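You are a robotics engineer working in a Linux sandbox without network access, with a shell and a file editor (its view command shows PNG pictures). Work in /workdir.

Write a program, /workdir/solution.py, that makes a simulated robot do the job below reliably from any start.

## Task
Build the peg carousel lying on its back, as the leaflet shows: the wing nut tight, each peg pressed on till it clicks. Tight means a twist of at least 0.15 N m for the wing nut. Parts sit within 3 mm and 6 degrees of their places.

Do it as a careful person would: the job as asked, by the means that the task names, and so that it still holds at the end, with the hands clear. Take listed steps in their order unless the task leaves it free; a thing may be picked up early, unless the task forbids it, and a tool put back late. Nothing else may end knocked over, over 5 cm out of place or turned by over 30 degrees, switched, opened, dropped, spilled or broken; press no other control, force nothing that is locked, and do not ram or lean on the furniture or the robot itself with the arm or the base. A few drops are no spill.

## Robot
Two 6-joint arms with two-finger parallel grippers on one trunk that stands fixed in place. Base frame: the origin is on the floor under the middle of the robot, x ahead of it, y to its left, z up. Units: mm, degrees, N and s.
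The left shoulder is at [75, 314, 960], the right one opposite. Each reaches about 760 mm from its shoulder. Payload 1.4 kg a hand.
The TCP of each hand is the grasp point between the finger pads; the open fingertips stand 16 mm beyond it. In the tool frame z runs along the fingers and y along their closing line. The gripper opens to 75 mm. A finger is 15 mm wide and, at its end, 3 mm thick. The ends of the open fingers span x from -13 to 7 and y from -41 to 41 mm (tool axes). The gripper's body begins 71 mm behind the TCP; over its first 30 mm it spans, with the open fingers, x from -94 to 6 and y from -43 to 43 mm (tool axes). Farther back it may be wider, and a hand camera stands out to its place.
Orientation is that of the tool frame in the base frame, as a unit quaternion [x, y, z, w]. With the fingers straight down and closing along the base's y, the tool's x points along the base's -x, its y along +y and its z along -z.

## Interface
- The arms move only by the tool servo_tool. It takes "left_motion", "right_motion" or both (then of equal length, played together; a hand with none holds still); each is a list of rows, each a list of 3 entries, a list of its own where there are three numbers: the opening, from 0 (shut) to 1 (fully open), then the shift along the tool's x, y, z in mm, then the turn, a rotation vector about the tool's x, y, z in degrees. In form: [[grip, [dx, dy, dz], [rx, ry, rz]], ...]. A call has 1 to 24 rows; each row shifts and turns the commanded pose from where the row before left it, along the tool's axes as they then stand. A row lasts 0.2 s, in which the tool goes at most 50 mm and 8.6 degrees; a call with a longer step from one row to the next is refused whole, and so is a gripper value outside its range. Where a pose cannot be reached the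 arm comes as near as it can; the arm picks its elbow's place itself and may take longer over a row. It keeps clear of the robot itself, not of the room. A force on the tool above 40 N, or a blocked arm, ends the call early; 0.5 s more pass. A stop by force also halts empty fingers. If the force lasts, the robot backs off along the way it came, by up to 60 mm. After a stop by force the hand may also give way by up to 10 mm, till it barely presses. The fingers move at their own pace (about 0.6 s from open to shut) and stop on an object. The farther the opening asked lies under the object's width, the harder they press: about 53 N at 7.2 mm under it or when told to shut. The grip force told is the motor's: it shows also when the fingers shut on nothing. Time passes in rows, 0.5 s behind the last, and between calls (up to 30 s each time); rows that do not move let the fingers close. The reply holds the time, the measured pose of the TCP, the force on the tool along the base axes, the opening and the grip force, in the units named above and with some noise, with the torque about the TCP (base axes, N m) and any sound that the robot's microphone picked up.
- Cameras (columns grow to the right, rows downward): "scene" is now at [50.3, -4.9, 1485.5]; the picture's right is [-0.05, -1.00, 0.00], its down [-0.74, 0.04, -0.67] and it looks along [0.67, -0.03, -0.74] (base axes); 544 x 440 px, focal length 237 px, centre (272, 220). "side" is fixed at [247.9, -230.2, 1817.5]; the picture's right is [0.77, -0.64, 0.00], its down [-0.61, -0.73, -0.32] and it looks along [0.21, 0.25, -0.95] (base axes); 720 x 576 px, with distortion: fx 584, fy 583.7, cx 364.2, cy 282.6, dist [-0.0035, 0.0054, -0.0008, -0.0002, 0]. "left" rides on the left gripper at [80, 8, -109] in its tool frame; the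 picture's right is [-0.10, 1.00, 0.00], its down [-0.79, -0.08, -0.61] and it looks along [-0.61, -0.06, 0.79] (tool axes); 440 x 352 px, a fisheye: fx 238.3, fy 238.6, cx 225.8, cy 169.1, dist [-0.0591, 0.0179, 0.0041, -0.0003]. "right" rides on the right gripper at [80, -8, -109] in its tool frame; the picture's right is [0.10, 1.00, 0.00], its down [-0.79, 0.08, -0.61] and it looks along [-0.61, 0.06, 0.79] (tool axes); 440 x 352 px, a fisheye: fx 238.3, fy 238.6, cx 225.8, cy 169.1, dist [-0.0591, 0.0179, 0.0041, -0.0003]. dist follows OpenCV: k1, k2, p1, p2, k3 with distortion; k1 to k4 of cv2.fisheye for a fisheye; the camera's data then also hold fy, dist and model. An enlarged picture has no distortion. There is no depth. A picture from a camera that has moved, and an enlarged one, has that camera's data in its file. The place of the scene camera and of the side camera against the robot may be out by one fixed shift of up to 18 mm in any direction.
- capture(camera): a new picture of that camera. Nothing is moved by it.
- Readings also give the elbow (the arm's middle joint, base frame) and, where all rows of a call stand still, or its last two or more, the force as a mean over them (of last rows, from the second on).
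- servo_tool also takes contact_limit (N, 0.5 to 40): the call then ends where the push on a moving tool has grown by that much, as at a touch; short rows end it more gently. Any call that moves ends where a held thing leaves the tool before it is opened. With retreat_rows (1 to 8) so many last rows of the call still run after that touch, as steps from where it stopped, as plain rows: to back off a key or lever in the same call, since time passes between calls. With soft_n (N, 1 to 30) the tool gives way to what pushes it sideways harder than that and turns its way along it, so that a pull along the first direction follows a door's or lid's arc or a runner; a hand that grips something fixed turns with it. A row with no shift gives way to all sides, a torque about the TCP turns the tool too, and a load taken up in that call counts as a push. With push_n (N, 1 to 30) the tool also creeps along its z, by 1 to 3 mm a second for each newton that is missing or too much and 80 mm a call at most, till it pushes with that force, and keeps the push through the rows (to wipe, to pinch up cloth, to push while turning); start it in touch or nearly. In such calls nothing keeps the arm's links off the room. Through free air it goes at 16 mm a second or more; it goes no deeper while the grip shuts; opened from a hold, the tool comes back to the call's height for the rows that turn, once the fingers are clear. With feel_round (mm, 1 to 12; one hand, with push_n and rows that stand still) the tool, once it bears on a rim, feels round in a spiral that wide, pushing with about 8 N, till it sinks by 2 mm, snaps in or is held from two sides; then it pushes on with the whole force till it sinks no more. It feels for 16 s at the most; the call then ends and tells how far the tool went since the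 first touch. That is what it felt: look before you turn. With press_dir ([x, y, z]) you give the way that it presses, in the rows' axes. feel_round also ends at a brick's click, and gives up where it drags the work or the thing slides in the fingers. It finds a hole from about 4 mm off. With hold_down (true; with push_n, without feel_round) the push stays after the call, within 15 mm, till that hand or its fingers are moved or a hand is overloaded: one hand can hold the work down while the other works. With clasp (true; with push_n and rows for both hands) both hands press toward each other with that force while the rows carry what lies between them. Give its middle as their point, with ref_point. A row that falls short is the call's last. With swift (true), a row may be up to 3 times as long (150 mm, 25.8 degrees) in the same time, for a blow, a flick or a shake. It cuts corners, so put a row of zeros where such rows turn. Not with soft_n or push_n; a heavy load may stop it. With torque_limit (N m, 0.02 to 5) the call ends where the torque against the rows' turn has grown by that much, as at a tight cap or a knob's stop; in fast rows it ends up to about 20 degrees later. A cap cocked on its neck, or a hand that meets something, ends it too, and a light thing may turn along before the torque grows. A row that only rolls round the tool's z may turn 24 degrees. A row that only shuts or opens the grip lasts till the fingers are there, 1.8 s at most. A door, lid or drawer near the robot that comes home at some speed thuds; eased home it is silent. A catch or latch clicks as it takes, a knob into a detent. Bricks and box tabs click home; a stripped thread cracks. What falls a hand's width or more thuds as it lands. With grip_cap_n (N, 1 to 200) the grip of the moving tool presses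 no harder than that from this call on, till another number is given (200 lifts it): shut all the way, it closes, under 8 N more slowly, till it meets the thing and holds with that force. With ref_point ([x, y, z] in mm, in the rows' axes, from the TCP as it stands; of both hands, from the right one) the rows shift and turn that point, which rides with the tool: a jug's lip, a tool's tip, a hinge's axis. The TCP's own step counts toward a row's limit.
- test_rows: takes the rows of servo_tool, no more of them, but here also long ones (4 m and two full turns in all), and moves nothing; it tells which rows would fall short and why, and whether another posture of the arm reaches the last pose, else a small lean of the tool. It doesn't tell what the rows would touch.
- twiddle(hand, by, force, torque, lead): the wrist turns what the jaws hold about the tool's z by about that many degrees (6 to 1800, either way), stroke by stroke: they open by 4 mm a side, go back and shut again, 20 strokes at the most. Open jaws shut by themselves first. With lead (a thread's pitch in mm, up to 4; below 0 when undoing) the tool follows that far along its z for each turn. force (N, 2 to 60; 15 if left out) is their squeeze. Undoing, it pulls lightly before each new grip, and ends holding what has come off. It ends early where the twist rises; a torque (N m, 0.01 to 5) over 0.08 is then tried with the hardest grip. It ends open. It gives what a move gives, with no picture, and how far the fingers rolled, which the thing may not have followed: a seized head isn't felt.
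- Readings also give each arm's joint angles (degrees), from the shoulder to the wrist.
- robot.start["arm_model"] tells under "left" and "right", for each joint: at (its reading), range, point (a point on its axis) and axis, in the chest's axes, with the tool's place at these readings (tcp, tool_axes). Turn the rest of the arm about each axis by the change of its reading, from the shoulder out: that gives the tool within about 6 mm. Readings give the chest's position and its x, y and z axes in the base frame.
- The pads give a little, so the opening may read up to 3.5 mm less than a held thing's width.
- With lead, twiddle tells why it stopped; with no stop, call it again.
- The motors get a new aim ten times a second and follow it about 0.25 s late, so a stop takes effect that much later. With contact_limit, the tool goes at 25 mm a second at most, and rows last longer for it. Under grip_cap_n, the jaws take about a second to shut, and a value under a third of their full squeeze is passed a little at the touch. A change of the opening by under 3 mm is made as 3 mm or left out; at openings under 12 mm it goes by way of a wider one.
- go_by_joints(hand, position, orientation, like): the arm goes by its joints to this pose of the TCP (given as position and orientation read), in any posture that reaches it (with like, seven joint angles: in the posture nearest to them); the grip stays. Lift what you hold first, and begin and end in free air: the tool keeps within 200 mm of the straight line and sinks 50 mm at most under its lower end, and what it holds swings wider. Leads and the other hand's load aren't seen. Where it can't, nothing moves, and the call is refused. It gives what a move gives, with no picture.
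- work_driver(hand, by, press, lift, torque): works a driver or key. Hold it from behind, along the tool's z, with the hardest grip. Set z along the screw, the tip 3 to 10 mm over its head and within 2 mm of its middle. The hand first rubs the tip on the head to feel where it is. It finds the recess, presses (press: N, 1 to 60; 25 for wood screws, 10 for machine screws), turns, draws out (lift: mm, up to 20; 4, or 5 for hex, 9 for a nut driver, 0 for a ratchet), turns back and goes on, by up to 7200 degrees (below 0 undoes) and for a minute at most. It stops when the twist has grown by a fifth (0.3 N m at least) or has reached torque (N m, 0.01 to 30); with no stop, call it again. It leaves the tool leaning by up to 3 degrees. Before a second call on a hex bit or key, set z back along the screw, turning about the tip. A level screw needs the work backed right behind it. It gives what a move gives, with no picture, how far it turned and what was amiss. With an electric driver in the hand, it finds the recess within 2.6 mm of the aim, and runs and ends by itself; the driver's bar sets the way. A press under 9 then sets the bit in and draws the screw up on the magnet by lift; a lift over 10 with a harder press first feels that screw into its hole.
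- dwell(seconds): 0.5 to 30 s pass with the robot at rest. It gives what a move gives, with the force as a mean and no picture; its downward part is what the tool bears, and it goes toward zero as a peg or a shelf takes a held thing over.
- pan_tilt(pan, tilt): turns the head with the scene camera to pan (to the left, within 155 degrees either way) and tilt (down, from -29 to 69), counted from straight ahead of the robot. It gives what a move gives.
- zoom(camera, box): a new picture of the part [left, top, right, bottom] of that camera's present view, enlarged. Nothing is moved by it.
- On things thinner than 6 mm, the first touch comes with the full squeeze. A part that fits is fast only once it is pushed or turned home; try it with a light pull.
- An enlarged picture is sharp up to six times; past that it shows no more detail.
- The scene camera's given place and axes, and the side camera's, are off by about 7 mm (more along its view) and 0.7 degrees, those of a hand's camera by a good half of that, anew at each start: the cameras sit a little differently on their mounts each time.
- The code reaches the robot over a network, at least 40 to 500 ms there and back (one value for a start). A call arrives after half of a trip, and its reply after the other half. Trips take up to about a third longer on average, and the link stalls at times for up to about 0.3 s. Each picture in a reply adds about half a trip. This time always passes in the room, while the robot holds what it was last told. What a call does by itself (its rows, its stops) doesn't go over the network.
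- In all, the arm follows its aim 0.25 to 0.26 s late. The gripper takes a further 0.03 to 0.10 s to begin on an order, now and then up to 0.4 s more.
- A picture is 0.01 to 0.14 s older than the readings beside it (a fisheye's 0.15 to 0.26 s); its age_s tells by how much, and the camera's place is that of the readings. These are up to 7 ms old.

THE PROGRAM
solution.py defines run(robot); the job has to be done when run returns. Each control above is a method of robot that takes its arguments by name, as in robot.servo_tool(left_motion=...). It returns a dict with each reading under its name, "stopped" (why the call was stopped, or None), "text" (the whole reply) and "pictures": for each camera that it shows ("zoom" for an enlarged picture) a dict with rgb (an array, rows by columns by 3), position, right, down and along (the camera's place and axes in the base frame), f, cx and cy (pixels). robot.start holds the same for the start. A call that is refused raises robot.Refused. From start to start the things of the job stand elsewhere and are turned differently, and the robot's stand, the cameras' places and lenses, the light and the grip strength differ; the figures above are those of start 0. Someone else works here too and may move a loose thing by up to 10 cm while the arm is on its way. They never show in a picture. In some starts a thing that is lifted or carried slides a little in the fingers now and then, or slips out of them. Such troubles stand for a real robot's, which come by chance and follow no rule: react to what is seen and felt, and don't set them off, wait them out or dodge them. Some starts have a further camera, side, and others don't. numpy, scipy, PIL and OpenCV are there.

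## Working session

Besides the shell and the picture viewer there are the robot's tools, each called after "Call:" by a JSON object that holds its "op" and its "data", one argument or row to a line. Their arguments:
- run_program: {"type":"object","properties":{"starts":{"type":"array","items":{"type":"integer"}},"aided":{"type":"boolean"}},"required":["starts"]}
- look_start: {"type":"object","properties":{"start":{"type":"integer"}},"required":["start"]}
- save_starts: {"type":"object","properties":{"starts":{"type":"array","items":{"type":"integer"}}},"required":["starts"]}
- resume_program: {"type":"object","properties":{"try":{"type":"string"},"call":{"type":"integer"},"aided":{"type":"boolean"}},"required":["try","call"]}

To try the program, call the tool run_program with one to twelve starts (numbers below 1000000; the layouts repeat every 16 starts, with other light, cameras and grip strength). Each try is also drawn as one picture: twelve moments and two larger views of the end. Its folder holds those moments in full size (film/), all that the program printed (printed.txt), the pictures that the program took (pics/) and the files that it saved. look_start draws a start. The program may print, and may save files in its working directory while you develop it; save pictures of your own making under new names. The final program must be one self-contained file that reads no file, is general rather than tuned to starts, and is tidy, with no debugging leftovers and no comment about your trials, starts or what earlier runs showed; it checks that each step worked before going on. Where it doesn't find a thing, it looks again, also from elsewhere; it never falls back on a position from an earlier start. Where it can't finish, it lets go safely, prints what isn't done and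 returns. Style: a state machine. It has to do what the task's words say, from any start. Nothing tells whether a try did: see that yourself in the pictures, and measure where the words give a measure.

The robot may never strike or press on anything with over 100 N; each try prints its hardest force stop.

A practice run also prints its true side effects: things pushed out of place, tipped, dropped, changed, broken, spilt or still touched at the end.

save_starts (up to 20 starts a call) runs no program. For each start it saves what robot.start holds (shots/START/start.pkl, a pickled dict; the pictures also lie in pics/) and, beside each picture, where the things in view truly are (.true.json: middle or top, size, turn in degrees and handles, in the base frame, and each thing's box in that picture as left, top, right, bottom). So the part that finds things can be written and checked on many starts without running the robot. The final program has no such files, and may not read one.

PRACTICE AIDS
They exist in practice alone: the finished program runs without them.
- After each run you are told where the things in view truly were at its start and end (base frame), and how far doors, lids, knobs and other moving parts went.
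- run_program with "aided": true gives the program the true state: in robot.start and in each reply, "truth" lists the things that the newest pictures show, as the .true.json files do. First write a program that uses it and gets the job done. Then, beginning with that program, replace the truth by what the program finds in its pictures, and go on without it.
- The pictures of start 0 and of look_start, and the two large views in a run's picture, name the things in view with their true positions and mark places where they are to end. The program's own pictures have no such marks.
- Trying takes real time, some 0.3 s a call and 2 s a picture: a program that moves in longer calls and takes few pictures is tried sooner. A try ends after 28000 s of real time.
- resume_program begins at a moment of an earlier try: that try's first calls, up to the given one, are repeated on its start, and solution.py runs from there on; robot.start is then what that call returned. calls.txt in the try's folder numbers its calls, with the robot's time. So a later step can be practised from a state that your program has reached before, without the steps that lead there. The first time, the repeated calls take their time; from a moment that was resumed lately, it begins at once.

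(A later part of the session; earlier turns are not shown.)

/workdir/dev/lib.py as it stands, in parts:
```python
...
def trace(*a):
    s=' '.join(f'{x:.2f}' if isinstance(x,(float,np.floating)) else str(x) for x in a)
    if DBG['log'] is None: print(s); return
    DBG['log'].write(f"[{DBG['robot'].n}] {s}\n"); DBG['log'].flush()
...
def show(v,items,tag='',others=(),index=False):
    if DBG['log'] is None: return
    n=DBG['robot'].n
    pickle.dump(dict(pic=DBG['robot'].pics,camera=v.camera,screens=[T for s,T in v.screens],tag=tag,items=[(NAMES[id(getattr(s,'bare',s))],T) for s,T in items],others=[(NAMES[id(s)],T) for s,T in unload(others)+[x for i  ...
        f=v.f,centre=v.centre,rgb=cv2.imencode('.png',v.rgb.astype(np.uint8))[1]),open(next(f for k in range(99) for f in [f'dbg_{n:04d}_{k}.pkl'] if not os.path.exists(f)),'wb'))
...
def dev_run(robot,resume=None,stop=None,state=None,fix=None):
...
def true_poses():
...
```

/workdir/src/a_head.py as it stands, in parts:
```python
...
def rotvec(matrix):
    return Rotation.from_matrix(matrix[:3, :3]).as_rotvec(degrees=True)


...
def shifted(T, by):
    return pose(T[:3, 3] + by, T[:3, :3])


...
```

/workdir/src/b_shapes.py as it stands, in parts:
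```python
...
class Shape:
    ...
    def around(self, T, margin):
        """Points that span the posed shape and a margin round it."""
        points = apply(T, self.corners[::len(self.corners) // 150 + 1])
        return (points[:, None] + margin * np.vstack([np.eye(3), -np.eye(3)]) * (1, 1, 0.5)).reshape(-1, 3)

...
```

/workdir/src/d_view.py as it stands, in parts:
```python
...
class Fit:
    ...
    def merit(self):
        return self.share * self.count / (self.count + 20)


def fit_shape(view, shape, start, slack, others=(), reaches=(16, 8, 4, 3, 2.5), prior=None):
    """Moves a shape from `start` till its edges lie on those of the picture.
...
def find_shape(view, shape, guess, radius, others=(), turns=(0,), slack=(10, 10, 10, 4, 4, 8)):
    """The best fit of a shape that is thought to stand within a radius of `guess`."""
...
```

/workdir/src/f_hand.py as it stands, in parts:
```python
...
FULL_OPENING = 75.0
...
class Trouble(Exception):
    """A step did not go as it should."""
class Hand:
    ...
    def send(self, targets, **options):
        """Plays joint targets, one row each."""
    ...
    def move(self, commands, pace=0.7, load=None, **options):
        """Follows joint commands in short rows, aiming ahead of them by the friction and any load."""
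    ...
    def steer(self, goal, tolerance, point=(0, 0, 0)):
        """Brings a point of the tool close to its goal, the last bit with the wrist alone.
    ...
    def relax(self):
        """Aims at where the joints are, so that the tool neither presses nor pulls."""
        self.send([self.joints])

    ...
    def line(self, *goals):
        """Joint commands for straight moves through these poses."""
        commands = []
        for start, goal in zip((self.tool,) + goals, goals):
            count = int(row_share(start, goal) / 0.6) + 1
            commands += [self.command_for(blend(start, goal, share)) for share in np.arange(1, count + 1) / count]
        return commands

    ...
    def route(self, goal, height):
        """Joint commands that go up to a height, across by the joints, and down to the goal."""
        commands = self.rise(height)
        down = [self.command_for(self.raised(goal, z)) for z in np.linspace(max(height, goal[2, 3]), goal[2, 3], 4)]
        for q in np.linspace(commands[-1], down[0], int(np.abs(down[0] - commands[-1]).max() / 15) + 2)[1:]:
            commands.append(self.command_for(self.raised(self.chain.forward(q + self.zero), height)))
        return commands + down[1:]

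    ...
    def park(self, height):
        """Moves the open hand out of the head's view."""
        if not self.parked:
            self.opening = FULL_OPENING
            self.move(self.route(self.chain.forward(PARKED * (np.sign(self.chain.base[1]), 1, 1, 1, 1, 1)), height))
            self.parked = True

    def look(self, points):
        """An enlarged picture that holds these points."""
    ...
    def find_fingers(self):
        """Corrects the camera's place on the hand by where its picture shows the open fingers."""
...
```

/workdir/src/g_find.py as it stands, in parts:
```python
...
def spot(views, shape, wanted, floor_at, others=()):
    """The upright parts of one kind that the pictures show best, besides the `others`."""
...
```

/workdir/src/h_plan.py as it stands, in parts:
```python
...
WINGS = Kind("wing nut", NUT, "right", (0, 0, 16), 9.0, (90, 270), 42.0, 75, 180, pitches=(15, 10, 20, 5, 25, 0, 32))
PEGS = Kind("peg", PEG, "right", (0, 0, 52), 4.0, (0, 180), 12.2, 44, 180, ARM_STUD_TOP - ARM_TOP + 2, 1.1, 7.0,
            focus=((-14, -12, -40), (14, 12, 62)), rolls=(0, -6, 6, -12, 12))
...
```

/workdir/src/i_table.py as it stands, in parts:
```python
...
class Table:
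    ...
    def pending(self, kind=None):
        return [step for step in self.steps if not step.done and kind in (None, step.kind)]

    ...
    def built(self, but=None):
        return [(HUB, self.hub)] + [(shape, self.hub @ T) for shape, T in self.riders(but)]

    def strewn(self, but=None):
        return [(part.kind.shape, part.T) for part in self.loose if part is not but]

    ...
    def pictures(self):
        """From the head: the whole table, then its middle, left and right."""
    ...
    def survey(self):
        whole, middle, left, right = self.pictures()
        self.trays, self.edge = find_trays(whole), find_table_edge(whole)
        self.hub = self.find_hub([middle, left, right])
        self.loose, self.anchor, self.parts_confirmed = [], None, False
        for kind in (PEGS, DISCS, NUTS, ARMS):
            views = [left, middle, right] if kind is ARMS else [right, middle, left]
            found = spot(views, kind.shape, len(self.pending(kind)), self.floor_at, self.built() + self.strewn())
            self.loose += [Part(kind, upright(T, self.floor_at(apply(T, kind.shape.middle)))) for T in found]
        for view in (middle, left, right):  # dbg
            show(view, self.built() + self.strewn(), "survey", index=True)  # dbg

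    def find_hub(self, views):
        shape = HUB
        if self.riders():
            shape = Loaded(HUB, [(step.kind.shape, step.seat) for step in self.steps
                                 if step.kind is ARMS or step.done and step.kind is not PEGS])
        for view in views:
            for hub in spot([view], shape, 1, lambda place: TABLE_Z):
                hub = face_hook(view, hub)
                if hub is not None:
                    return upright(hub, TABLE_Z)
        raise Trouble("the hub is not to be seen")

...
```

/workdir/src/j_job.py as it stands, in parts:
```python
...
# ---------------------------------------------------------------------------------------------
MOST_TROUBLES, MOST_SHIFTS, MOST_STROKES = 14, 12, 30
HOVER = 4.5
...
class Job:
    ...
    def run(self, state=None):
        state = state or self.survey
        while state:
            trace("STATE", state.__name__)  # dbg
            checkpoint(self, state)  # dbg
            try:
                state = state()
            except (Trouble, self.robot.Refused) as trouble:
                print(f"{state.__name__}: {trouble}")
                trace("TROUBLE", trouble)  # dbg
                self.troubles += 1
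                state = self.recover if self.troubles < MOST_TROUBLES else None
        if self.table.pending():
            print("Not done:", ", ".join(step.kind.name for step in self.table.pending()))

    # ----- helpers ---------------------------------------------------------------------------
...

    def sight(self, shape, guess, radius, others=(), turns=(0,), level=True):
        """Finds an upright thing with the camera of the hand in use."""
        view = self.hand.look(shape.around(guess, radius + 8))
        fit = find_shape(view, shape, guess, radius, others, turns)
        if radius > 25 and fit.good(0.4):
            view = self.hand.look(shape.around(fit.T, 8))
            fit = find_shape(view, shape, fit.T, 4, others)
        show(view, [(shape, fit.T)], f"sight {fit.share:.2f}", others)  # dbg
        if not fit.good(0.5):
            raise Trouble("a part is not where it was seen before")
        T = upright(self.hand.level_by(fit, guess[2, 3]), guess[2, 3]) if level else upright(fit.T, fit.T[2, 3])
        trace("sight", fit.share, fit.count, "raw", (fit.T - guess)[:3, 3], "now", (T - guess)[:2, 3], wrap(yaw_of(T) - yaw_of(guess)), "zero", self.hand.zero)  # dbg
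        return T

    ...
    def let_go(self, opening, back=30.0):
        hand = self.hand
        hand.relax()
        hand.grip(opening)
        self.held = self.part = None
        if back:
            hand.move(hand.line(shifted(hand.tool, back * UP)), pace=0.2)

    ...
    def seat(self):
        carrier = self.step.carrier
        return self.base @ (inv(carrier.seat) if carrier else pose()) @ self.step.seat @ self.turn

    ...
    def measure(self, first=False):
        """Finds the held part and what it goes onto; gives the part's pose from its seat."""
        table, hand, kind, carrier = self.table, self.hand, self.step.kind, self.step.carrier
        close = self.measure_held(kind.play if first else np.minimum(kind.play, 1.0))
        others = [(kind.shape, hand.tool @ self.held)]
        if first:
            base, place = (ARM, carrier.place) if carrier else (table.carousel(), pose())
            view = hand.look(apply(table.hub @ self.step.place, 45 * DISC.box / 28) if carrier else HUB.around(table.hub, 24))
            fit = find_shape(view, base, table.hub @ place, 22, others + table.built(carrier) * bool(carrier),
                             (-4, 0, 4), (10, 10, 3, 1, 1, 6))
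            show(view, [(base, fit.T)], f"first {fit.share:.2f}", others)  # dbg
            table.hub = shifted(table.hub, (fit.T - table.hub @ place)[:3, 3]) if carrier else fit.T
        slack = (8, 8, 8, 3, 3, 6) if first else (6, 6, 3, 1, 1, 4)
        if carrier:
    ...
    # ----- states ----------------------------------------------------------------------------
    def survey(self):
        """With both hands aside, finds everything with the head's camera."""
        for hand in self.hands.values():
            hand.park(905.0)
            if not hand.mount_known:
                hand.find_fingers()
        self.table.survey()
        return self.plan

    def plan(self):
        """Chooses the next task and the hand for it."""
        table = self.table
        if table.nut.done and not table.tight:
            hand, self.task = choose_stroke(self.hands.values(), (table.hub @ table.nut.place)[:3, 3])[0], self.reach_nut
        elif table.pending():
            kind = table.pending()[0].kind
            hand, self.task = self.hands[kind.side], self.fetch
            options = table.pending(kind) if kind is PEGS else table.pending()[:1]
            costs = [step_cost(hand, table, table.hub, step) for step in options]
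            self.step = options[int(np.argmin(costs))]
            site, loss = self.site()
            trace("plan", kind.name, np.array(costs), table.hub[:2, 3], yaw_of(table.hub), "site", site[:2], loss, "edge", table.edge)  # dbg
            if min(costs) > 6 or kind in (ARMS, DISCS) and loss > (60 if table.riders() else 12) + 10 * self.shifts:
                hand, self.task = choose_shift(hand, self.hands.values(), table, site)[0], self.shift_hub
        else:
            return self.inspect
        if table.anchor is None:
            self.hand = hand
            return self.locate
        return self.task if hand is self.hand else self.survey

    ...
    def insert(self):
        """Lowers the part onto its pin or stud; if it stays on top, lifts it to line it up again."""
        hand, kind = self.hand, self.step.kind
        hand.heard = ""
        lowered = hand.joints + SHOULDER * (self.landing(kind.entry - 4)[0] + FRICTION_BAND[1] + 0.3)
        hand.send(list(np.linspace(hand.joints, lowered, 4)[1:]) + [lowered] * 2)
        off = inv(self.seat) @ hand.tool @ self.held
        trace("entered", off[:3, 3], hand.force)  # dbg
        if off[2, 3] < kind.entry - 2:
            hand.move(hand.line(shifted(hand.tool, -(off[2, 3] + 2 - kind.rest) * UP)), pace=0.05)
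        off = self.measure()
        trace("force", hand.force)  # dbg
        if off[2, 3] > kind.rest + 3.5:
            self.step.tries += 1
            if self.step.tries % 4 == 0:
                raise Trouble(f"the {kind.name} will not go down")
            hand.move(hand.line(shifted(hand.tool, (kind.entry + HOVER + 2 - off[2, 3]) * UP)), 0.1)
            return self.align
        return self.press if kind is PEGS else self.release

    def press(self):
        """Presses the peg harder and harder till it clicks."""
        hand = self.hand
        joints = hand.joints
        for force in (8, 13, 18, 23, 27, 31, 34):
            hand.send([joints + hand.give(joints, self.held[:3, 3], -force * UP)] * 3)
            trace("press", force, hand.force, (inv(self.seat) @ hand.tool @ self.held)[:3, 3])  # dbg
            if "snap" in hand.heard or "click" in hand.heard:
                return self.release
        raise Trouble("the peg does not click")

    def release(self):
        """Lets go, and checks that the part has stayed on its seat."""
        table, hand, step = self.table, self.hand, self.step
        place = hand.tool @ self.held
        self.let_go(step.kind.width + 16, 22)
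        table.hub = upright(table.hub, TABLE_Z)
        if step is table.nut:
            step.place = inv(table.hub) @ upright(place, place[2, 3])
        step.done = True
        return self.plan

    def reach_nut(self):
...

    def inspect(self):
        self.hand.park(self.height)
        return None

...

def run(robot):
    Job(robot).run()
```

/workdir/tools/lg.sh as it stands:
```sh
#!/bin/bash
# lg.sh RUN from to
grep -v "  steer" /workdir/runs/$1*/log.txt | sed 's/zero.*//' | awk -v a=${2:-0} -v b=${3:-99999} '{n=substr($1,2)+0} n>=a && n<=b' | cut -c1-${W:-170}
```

```bash
cd /workdir && W=170 tools/lg.sh 031 579 1900 | grep -v 'steer\|held\|swings\|refine\|reset\|STATE\|force'
```

```text
[580] entered [-0.1  1.1  9.6] [-2.5 -1.6  3.7]
[583] measure 0.82 218 off [-1.1 -0.2 10.2] [ 0.1  0.  -0.5] base 739.89 [-0.1 -0.8] TRUE [0.1 0.  7.6] tilt 1 
[584] press 8 [0.6 0.3 5. ] [-0.1  1.4  9.4]
[585] press 13 [0.6 0.6 8.6] [0.1 2.1 6.5]
[586] press 18 [ 1.4  0.8 12.9] [-0.4  2.4  4.4]
[587]    !! ['heard: snap'] {'heard': 'snap'}
[587] press 23 [ 0.8  0.1 16. ] [-0.   3.4  0.1]
[590] plan peg [inf 0.  1.6 1.6 0. ] [368.9 -13.7] -158.20 site [402. -33.] 153.25 edge 261.94
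[593] sight 0.88 131 raw [-2.9  1.  -0. ] now [-2.4  1.5] 1.40 
[593] grasp peg [ 446.6 -245.5] 0.00 [0. 0. 0.]
[595] sight 0.90 134 raw [ 0.1  1.1 -0.2] now [-0.2  1.4] 0.04 
[598] grasp error [0.2 1.  0.7] [-0.4 -0.3  0.1]
[599] width 11.00
[604] measure 0.83 217 off [-1.8 -7.1 35.6] [-0.2 -0.2 -0.6] base 740.21 [0.5 0.3] TRUE [-1.  -6.1 34.5] tilt 1 
[612] measure 0.85 229 off [-1.1  2.  15.9] [0.6 0.2 0.3] base 741.54 [-0.3  0.6] TRUE [ 0.   1.1 13.6] tilt 0 
[612] landing [-1.1  0.1] [-0.   0.2  0.3]
[615] measure 0.87 230 off [ 0.2  1.8 15.3] [ 0.4 -0.2  0.3] base 741.61 [-0.3  0.4] TRUE [ 0.8  1.8 13.6] tilt 0 
[615] landing [0.2 0. ] [-0.1 -0.2  0.3]
[616] entered [-0.  -0.6  9.6] [-1.  -2.2  2.6]
[619] measure 0.88 213 off [-0.5 -0.   9.7] [-0.1 -0.   0.2] base 741.01 [-0.4  0.5] TRUE [ 1.2 -0.4  7.6] tilt 0 
[620] press 8 [2.1 3.2 7.2] [ 0.6 -1.2  6.6]
[621] press 13 [-0.2  0.6  9.2] [ 0.9 -3.1  5.3]
[622]    !! ['heard: snap'] {'heard': 'snap'}
[622] press 18 [ 0.5  1.  13.7] [ 0.3 -4.3 -0.5]
[625] plan peg [inf 1.6 1.9 0. ] [374.2 -13.8] -157.28 site [402. -33.] 44.93 edge 261.94
[629] sight 0.89 133 raw [-3.6  1.7 -1.8] now [-1.   2.3] 2.22 
[629] grasp peg [ 377.8 -320.3] 0.00 [0. 0. 0.]
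[631] sight 0.88 138 raw [ 0.2  1.3 -0.2] now [0.3 1.8] 0.26 
[635] grasp error [ 0.2 -0.8 -0.9] [ 0.3 -0.2  0.2]
[636] width 11.00
[641] measure 0.78 422 off [-0.4  4.7 36.9] [-0.5 -1.6 -0.2] base 740.11 [ 0.6 -1.1] TRUE [ 0.2  4.4 35.6] tilt 1 
[646] measure 0.84 432 off [ 0.3  2.7 14. ] [-0.4  0.8  0.2] base 740.27 [-1.1 -0.4] TRUE [ 1.5  2.2 15.6] tilt 1 
[646] landing [-0.2  1.9] [-0.6  1.   0.2]
[652] measure 0.80 426 off [ 1.6  4.1 15.9] [ 0.5 -0.3  1.2] base 740.25 [-1.1 -0.4] TRUE [ 2.2  2.3 17.5] tilt 1 
[652] landing [0.6 2.4] [ 0.  -0.   1.2]
[655] measure 0.81 422 off [ 0.8  0.7 16.1] [-0.1 -0.2  0.3] base 740.16 [-1.  -0.4] TRUE [ 1.8 -0.5 17.6] tilt 1 
[655] landing [-0.2 -1.1] [-0.6  0.1  0.3]
[656] entered [-1.7 -2.8  7.3] [-2.2 -0.9  1.5]
[659] measure 0.81 429 off [ 0.3 -1.4  7.4] [-1.2  0.3  0.8] base 740.39 [-1.2 -0.5] TRUE [ 1.6 -1.2  9.6] tilt 1 
[660] press 8 [-0.9 -0.7  4.3] [ 0.7 -3.   4.1]
[661] press 13 [-3.3 -1.2  8.7] [ 0.6 -3.7  0.2]
[662] press 18 [-0.3 -0.1 12.8] [ 0.6 -3.5 -1.8]
[663]    !! ['heard: snap'] {'heard': 'snap'}
[663] press 23 [ 0.7 -0.1 16.9] [-0.  -4.4 -6.3]
[666] plan peg [inf 1.6 1.9] [373.2 -17.4] -157.77 site [402. -33.] 58.44 edge 261.94
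[670] sight 1.00 118 raw [ 4.3  1.8 -2.1] now [0.8 2.9] 1.42 
[670] grasp peg [ 449.6 -319.9] 1.60 [  0. -16.   0.]
[672] sight 1.00 129 raw [ 1.7  0.7 -0.7] now [0.4 1.5] -0.03 
[677] grasp error [0.8 0.2 0.2] [ 0.1 -1.   0.2]
[678] width 11.00
[683] measure 0.91 450 off [-7.2 17.6 34.6] [0.4 2.  4.8] base 740.09 [-0.  -0.1] TRUE [-7.3 15.2 34.6] tilt 2 
[688] measure 0.88 496 off [ 0.3 -3.  17.5] [-1.  -0.5  0.1] base 741.69 [ 0.3 -0.4] TRUE [-0.2 -2.6 19.6] tilt 1 
[688] landing [-1.6 -2. ] [-0.6  0.   0.1]
[691] measure 0.87 487 off [ 1.7 -1.9 17.7] [-0.4 -0.7 -0.3] base 741.75 [ 0.3 -0.3] TRUE [ 1.5 -1.2 19.6] tilt 1 
[691] landing [-0.3 -0.8] [-0.  -0.1 -0.3]
[692] entered [-1.4 -0.4  8.8] [-1.1 -1.2  1.6]
[695] measure 0.87 489 off [-0.7  0.2  7.1] [ 0.1 -0.1  0.3] base 741.52 [ 0.2 -0.1] TRUE [-0.9 -0.5  8.6] tilt 1 
[696] press 8 [2.8 3.1 6.3] [-1.6  1.   2.8]
[697] press 13 [ 1.3  2.2 10.5] [-2.8  2.3  0.2]
[698]    !! ['heard: snap'] {'heard': 'snap'}
[698] press 18 [ 0.8  2.  14.4] [-4.2  3.3 -5.2]
[701] plan peg [inf 1.9] [376.  -14.8] -159.43 site [402. -33.] 41.90 edge 261.94
[705] sight 0.99 118 raw [-5.3 -1.8 -0.9] now [2.5 0. ] 0.41 
[705] grasp peg [ 381.2 -398. ] 1.90 [ 29.7  -0.  177.5]
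[707] sight 0.99 125 raw [ 0.4 -0.7  0.8] now [0.5 0.3] -0.15 
[713] grasp error [ 1.3 -0.8  1.1] [ 0.  -0.4 -0.2]
[714] width 11.00
[719] measure 0.89 544 off [ 9.6 -2.2 22.7] [ 2.4 -4.1  2.5] base 740.39 [ 0.4 -0.9] TRUE [ 8.7 -3.4 24.5] tilt 3 
[727] measure 0.89 516 off [-3.3 -0.3 20.4] [-0.2  0.6  0.2] base 738.74 [ 0.3 -0.8] TRUE [-0.2  1.6 21.6] tilt 3 
[727] landing [-0.2  0.9] [ 0.1 -0.3  0.2]
[728] entered [1.8 1.4 7.8] [-3.1 -2.6  1.7]
[731] measure 0.90 498 off [ 0.3 -0.4  6.5] [-0.1  0.6  0.6] base 738.81 [ 0.4 -0.8] TRUE [0.7 0.7 8.6] tilt 2 
[732] press 8 [0.7 0.1 4.5] [ 1.5 -0.1  4.2]
[733] press 13 [-1.  -0.8  8.6] [ 3.7  0.1 -0.2]
[734]    !! ['heard: snap'] {'heard': 'snap'}
[734] press 18 [ 1.1  0.7 13.8] [ 5.4  0.4 -6.7]
[737] plan peg [inf] [375.  -14.2] -159.93 site [402. -33.] 43.50 edge 261.94
[737] shift right [375.  -14.2] -159.93 to [402. -33.] -159.93 grasp [ 0.  0. 90.]
[740] sight 0.62 392 raw [-2.9  1.4 -0.9] now [-2.7  0.7] -0.68 
[741] sight 0.70 200 raw [0.4 0.2 1. ] now [0.4 0.2] 0.69 
[745] grasp error [-1.3 -0.5 -0.6] [ 0.  -0.3  0.1]
[746] width 40.70
[751] sight 0.63 383 raw [ 0.   0.5 -0.4] now [-1.6  0.3] 0.05 
[751] hub off target [ 2.6 -3.1] -0.01
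[751] plan peg [0.] [398.5 -31. ] -159.94 site [402. -33.] 1.24 edge 261.94
[755] sight 0.92 131 raw [-2.8  2.9 -2.5] now [0.8 3.8] 0.64 
[755] grasp peg [ 449.7 -395.1] 0.00 [  0.   0. 180.]
[757] sight 0.89 155 raw [ 1.   0.9 -0.1] now [1.3 0.9] 0.08 
[763] grasp error [-0.5 -0.6 -0.4] [-0.1 -0.   0. ]
[764] width 11.00
[769] measure 0.83 300 off [ 9.9  2.  34.4] [ 0.7 -0.1 -2.5] base 740.32 [ 0.5 -0.1] TRUE [ 7.6  2.3 34.6] tilt 1 
[779] measure 0.83 348 off [-5.2 -1.5 19.1] [ 0.1  1.  -0.9] base 740.00 [ 0.3 -0.3] TRUE [-5.8 -0.9 19.6] tilt 1 
[779] landing [-0.9  0.1] [ 0.6 -0.3 -0.9]
[780] entered [1.1 0.4 8.1] [-1.8 -1.8  2.4]
[783] measure 0.85 298 off [-0.2 -0.   8.5] [ 0.7 -0.6 -1.2] base 739.59 [ 0.4 -0.3] TRUE [-1.  -0.4  8.6] tilt 1 
[784] press 8 [-1.4 -1.2  4.4] [ 0.1 -0.1  6.8]
[785] press 13 [ 0.5 -0.1  7.9] [ 0.2 -0.3  4.2]
[786] press 18 [-0.6 -0.6 12.5] [0.6 0.3 2.5]
[787]    !! ['heard: snap'] {'heard': 'snap'}
[787] press 23 [ 0.8  1.1 16. ] [ 0.8  1.1 -2.2]
```

View /workdir/runs/031_start1/film.png

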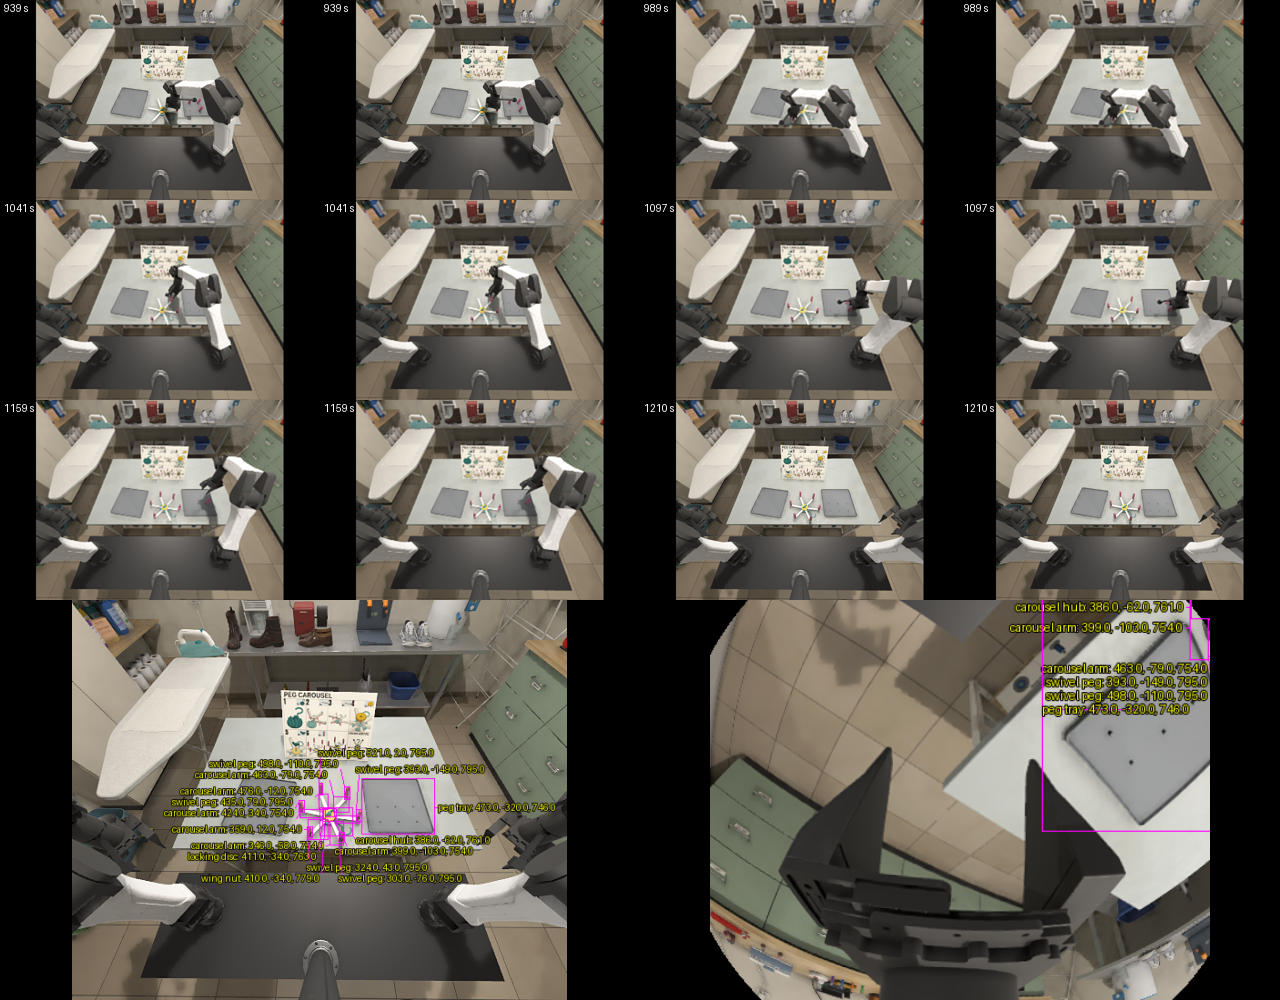

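```bash
cd /workdir; for d in runs/026_start1 runs/026_start2 runs/025*; do echo $d; ls -l --time-style=full-iso $d | awk '{print $7,$9}' | sort | sed -n '2p;$p'; tail -2 $d/printed.txt; done; nproc; head -5 runs/031_start1/calls.txt; awk '{print $4}' runs/031_start1/calls.txt | sort | uniq -c | sort -rn | head
```

```text
runs/026_start1
00:00:00.000000000 calls.txt
18:57:14.484472331 film
Not done: peg, peg, peg, peg, peg, peg
real 1014 s, cpu 35 s
runs/026_start2
00:00:00.000000000 calls.txt
18:42:44.100440519 film
Not done: arm, arm, arm, arm, arm, disc, wing nut, peg, peg, peg, peg, peg, peg
real 155 s, cpu 14 s
runs/025_start1
00:00:00.000000000 calls.txt
18:34:02.936421471 film
real 94 s, cpu 5 s
2
1 5.4 s servo_tool
2 6.5 s servo_tool
3 6.5 s zoom
4 11.6 s servo_tool
5 11.7 s zoom
    592 servo_tool
    158 zoom
     34 go_by_joints
      4 pan_tilt
      4 capture
```

```bash
cd /workdir && W=150 tools/lg.sh 026_start1 0 130 | grep -v 'held\|swings\|refine\|reset' | cut -c1-110 | head -120
```

```text
[0] STATE survey
[3] mount [  76.9   12.  -105.5] 0.97
[5] mount [  75.9   -4.3 -108.3] 0.99
[11] spot 1 [0.9]
[11] spot 2 [0.88, 0.91, 0.91, 0.92, 0.95, 0.96]
[11] spot 3 [0.9]
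[11] spot 1 [0.94]
[11] spot 4 [0.94, 0.95, 0.95, 0.95, 0.95, 0.95]
[11] STATE plan
[11] plan arm [2.8] [466.7 -29.8] -81.33 site [411. -21.] 117.78 edge 274.00
[11] STATE locate
[15] sight 0.62 868 raw [13.  18.   5.1] now [-4.5  7.2] 2.45 
[15] STATE shift_hub
[15] shift right [462.2 -22.5] -78.88 to [408. -12.] -28.88 grasp [ 0.  0. 15.]
[19] sight 0.68 904 raw [-7.6  2.8  0.2] now [-9.4  0.9] 0.27 
[25] grasp error [-0.7 -1.1  0.8] [0.4 0.4 0.4]
[26] width 6.70
[32] sight 0.60 910 raw [-2.1 -2.8  0.9] now [-0.8 -2.5] 0.72 
[32] hub off target [ 1.1 -6. ] 0.50
[32] STATE plan
[32] plan arm [0.] [406.1 -17.8] -28.37 site [408. -12.] 1.59 edge 269.49
[32] STATE survey
[40] spot 1 [0.88]
[40] spot 2 [0.89, 0.9, 0.91, 0.91, 0.94, 0.98]
[40] spot 3 [0.91]
[40] spot 1 [0.94]
[40] spot 4 [0.94, 0.95, 0.95, 0.95, 0.95, 0.95]
[40] STATE plan
[40] plan arm [0.8] [419.4 -24.8] -31.49 site [411. -21.] 11.94 edge 274.00
[40] STATE locate
[44] sight 0.84 741 raw [ 2.8  4.5 -0.2] now [-5.3  3.2] -1.59 
[44] STATE fetch
[48] sight 0.95 279 raw [ 4.7  2.4 -1.8] now [ 7.5 -0.5] -0.31 
[48] grasp arm [464.7 304.9] 0.80 [ 0. -8.  0.]
[50] sight 0.96 322 raw [ 0.5 -0.7  1. ] now [-0.6 -2. ] -0.19 
[57] grasp error [ 0.2 -1.   0.3] [-0.  -0.3 -0.1]
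[58] width 13.00
[58] STATE carry
[61] STATE align
[66] landing [ 0.4 -0. ] [-0.1  0.3  0.2]
[66] STATE insert
[67] entered [-0.4  1.2  7.8] [0.4 0.  1.7]
[69] force [-5.2  4.7  2.9]
[69] STATE release
[72] STATE plan
[72] plan arm [1.6] [411.4 -23.4] -32.00 site [405. -18.] 6.91 edge 268.69
[72] STATE fetch
[76] sight 0.94 324 raw [-2.3 -1.5 -1.6] now [-1.3 -2.4] -0.31 
[76] grasp arm [547.9 287.6] 2.04 [  0. -16.   0.]
[78] sight 0.93 330 raw [ 0.4 -1.3 -0. ] now [ 0.4 -1.3] -0.14 
[84] grasp error [-0.5  0.2 -0.8] [-0.3 -1.2 -0. ]
[85] width 13.00
[85] STATE carry
[88] STATE align
[101] landing [ 0.8 -0.2] [ 0.6 -0.5  0.1]
[101] STATE insert
[102] entered [-2.7  0.4  2.8] [-5.2  5.   0.9]
[104] force [-2.7  3.1  0.3]
[104] STATE release
[107] STATE plan
[107] plan arm [1.6] [409.8 -20.5] -32.88 site [405. -18.] 3.61 edge 268.69
[107] STATE fetch
[111] sight 0.95 323 raw [-3.8 -1.7 -1.9] now [-1.6 -2.6] -0.49 
[111] grasp arm [505.4 294.8] 2.25 [  0. -16.   0.]
[113] sight 0.93 330 raw [ 1.1 -1.2 -1.6] now [ 2.  -0.8] -0.10 
[116] grasp error [ 0.6 -0.1  0.6] [-0.1 -0.3 -0.1]
[117] width 13.00
[117] STATE carry
[119] STATE align
[129] landing [-1.1  0.2] [ 0.4  0.3 -0.2]
```

```bash
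cd /workdir && python - <<'E'
p='src/h_plan.py'; s=open(p).read()
s=s.replace('180, ARM_STUD_TOP - ARM_TOP + 2, 1.1, 7.0,','180, ARM_STUD_TOP - ARM_TOP, 1.1, 7.0,')
open(p,'w').write(s)

p='src/f_hand.py'; s=open(p).read()
s=s.replace('''        """Moves the open hand out of the head's view."""
        if not self.parked:
            self.opening = FULL_OPENING
''','''        """Moves the hand out of the head's view, open unless it holds something."""
        if not self.parked:
            self.opening = FULL_OPENING * bool(self.opening)
''')
open(p,'w').write(s)

p='src/i_table.py'; s=open(p).read()
s=s.replace('''    def survey(self):
        whole, middle, left, right = self.pictures()
''','''    def survey(self, in_hand=None):
        whole, middle, left, right = self.pictures()
''')
s=s.replace('''            found = spot(views, kind.shape, len(self.pending(kind)), self.floor_at, self.built() + self.strewn())
''','''            wanted = len(self.pending(kind)) - (kind is in_hand)
            found = spot(views, kind.shape, wanted, self.floor_at, self.built() + self.strewn())
''')
s=s.replace('''        self.loose, self.anchor, self.parts_confirmed = [], None, False
''','''        self.loose, self.anchor, self.parts_confirmed = [], None, False
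        trace("seated", [(int(step.done), round(self.seated(middle, step), 2)) for step in self.steps])  # dbg
''')
s=s.replace('''    def find_hub(self, views):''','''    def seated(self, view, step):
        """How much of a part's outline the picture shows at its seat."""
        fit = fit_shape(view, step.kind.shape, self.hub @ step.place, (1.5, 1.5, 1, 0.5, 0.5, 2), self.built(step), (4, 3, 2.5))
        return fit.merit()

    def find_hub(self, views):''')
open(p,'w').write(s)

p='src/j_job.py'; s=open(p).read()
s=s.replace('MOST_TROUBLES, MOST_SHIFTS, MOST_STROKES = 14, 12, 30','MOST_TROUBLES, MOST_SHIFTS, MOST_STROKES = 4, 12, 30')
s=s.replace('''                state = self.recover if self.troubles < MOST_TROUBLES else None
        if self.table.pending():
            print("Not done:", ", ".join(step.kind.name for step in self.table.pending()))
''','''                state = self.recover if self.troubles < MOST_TROUBLES + 3 else None
        undone = [step.kind.name for step in self.table.pending()] + ["tightening the wing nut"] * (not self.table.tight)
        print("Not done: " + ", ".join(undone) if undone else "The carousel is built.")
''')
s=s.replace('''        view = self.hand.look(shape.around(guess, radius + 8))
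''','''        others = list(others) + self.in_hand()
        view = self.hand.look(shape.around(guess, radius + 8))
''')
s=s.replace('''    def sight(self, shape''','''    def in_hand(self):
        return [(self.step.kind.shape, self.hand.tool @ self.held)] if self.part else []

    def sight(self, shape''')
s=s.replace('''        others = [(kind.shape, hand.tool @ self.held)]
''','''        others = self.in_hand()
''')
s=s.replace('''            if not hand.mount_known:
                hand.find_fingers()
        self.table.survey()
''','''            if hand.opening and not hand.mount_known:
                hand.find_fingers()
        self.table.survey(self.part and self.part.kind)
''')
s=s.replace('''        if table.anchor is None:
            self.hand = hand
''','''        if self.part:
            hand, self.task = self.hand, self.carry if self.task == self.fetch else self.put_back
        if table.anchor is None:
            self.hand = hand
''')
s=s.replace('''        if off[2, 3] < kind.entry - 2:
''','''        if off[2, 3] < kind.entry - 2 or kind is PEGS:
''')
s=s.replace('''        if off[2, 3] > kind.rest + 3.5:
            self.step.tries += 1
            if self.step.tries % 4 == 0:
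                raise Trouble(f"the {kind.name} will not go down")
            hand.move(hand.line(shifted(hand.tool, (kind.entry + HOVER + 2 - off[2, 3]) * UP)), 0.1)
            return self.align
        return self.press if kind is PEGS else self.release
''','''        if off[2, 3] > kind.rest + 3.5 + (kind is PEGS):
            return self.lift_off
        return self.press if kind is PEGS else self.release

    def lift_off(self):
        """Lifts a part that has not gone home, to line it up again."""
        hand, kind = self.hand, self.step.kind
        height = (inv(self.seat) @ hand.tool @ self.held)[2, 3]
        hand.move(hand.line(shifted(hand.tool, (kind.entry + HOVER + 2 - height) * UP)), 0.1)
        self.step.tries += 1
        if self.step.tries % 4 == 0:
            raise Trouble(f"the {kind.name} will not go down")
        return self.align
''')
s=s.replace('''        """Lowers the part onto its pin or stud; if it stays on top, lifts it to line it up again."""''','''        """Lowers the part onto its pin or stud, and looks whether it has gone down."""''')
s=s.replace('''        raise Trouble("the peg does not click")
''','''        hand.send([joints] * 3)
        return self.release if self.measure()[2, 3] < 3.5 else self.lift_off
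''')
s=s.replace('''        step.done = True
        return self.plan
''','''        view = hand.look(step.kind.shape.around(place, 8))
        fit = find_shape(view, step.kind.shape, place, 4, table.built(), slack=(4, 4, 4, 3, 3, 6))
        show(view, [(step.kind.shape, fit.T)], f"released {fit.share:.2f}", table.built())  # dbg
        trace("released", fit.share, fit.count, (inv(place) @ fit.T)[:3, 3], rotvec(inv(place) @ fit.T))  # dbg
        step.done, self.troubles = True, 0
        return self.plan
''')
i=s.index('    def inspect(self):'); j=s.index('def run(robot):')
s=s[:i]+'''    def put_back(self):
        """Sets the held part down where it came from."""
        hand, part = self.hand, self.part
        hand.move(hand.route(shifted(part.T, 12 * UP) @ inv(self.held), self.height))
        hand.steer(shifted(part.T, 12 * UP) @ inv(self.held), 1.0, self.held[:3, 3])
        hand.move(hand.line(shifted(part.T, -3 * UP) @ inv(self.held)), pace=0.05)
        self.let_go(part.kind.opening)
        return self.survey if self.troubles < MOST_TROUBLES else self.leave

    def recover(self):
        """After a trouble: keeps a part that is still held for one more look round, else frees the hand."""
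        hand = self.hand
        hand.relax()
        if self.part and hand.width > self.part.kind.width - 5:
            return self.survey if self.troubles == 1 else self.put_back
        trace("TRUTH", [(t["name"], t["centre"], t["yaw"], t["tilt"]) for _, _, t in true_poses()])  # dbg
        if not hand.opening:
            self.let_go(hand.width + 16)
        return self.survey if self.troubles < MOST_TROUBLES else self.leave

    def inspect(self):
        self.hand.park(self.height)
        self.table.survey()
        return None

    def leave(self):
        for hand in self.hands.values():
            hand.park(905.0)


'''+s[j:]
open(p,'w').write(s)
E
cat > solution.py <<'E'
import sys; sys.path.insert(0,'/workdir/dev')
from lib import *
def run(robot):
    dev_run(robot)
E
python -c "
import sys; sys.path.insert(0,'/workdir/dev')
from lib import *"; df -h /workdir | tail -1; du -sh runs runs/026_start1
```

```text
/dev/vda        252G  2.0G   80G   3% /
477M	runs
```

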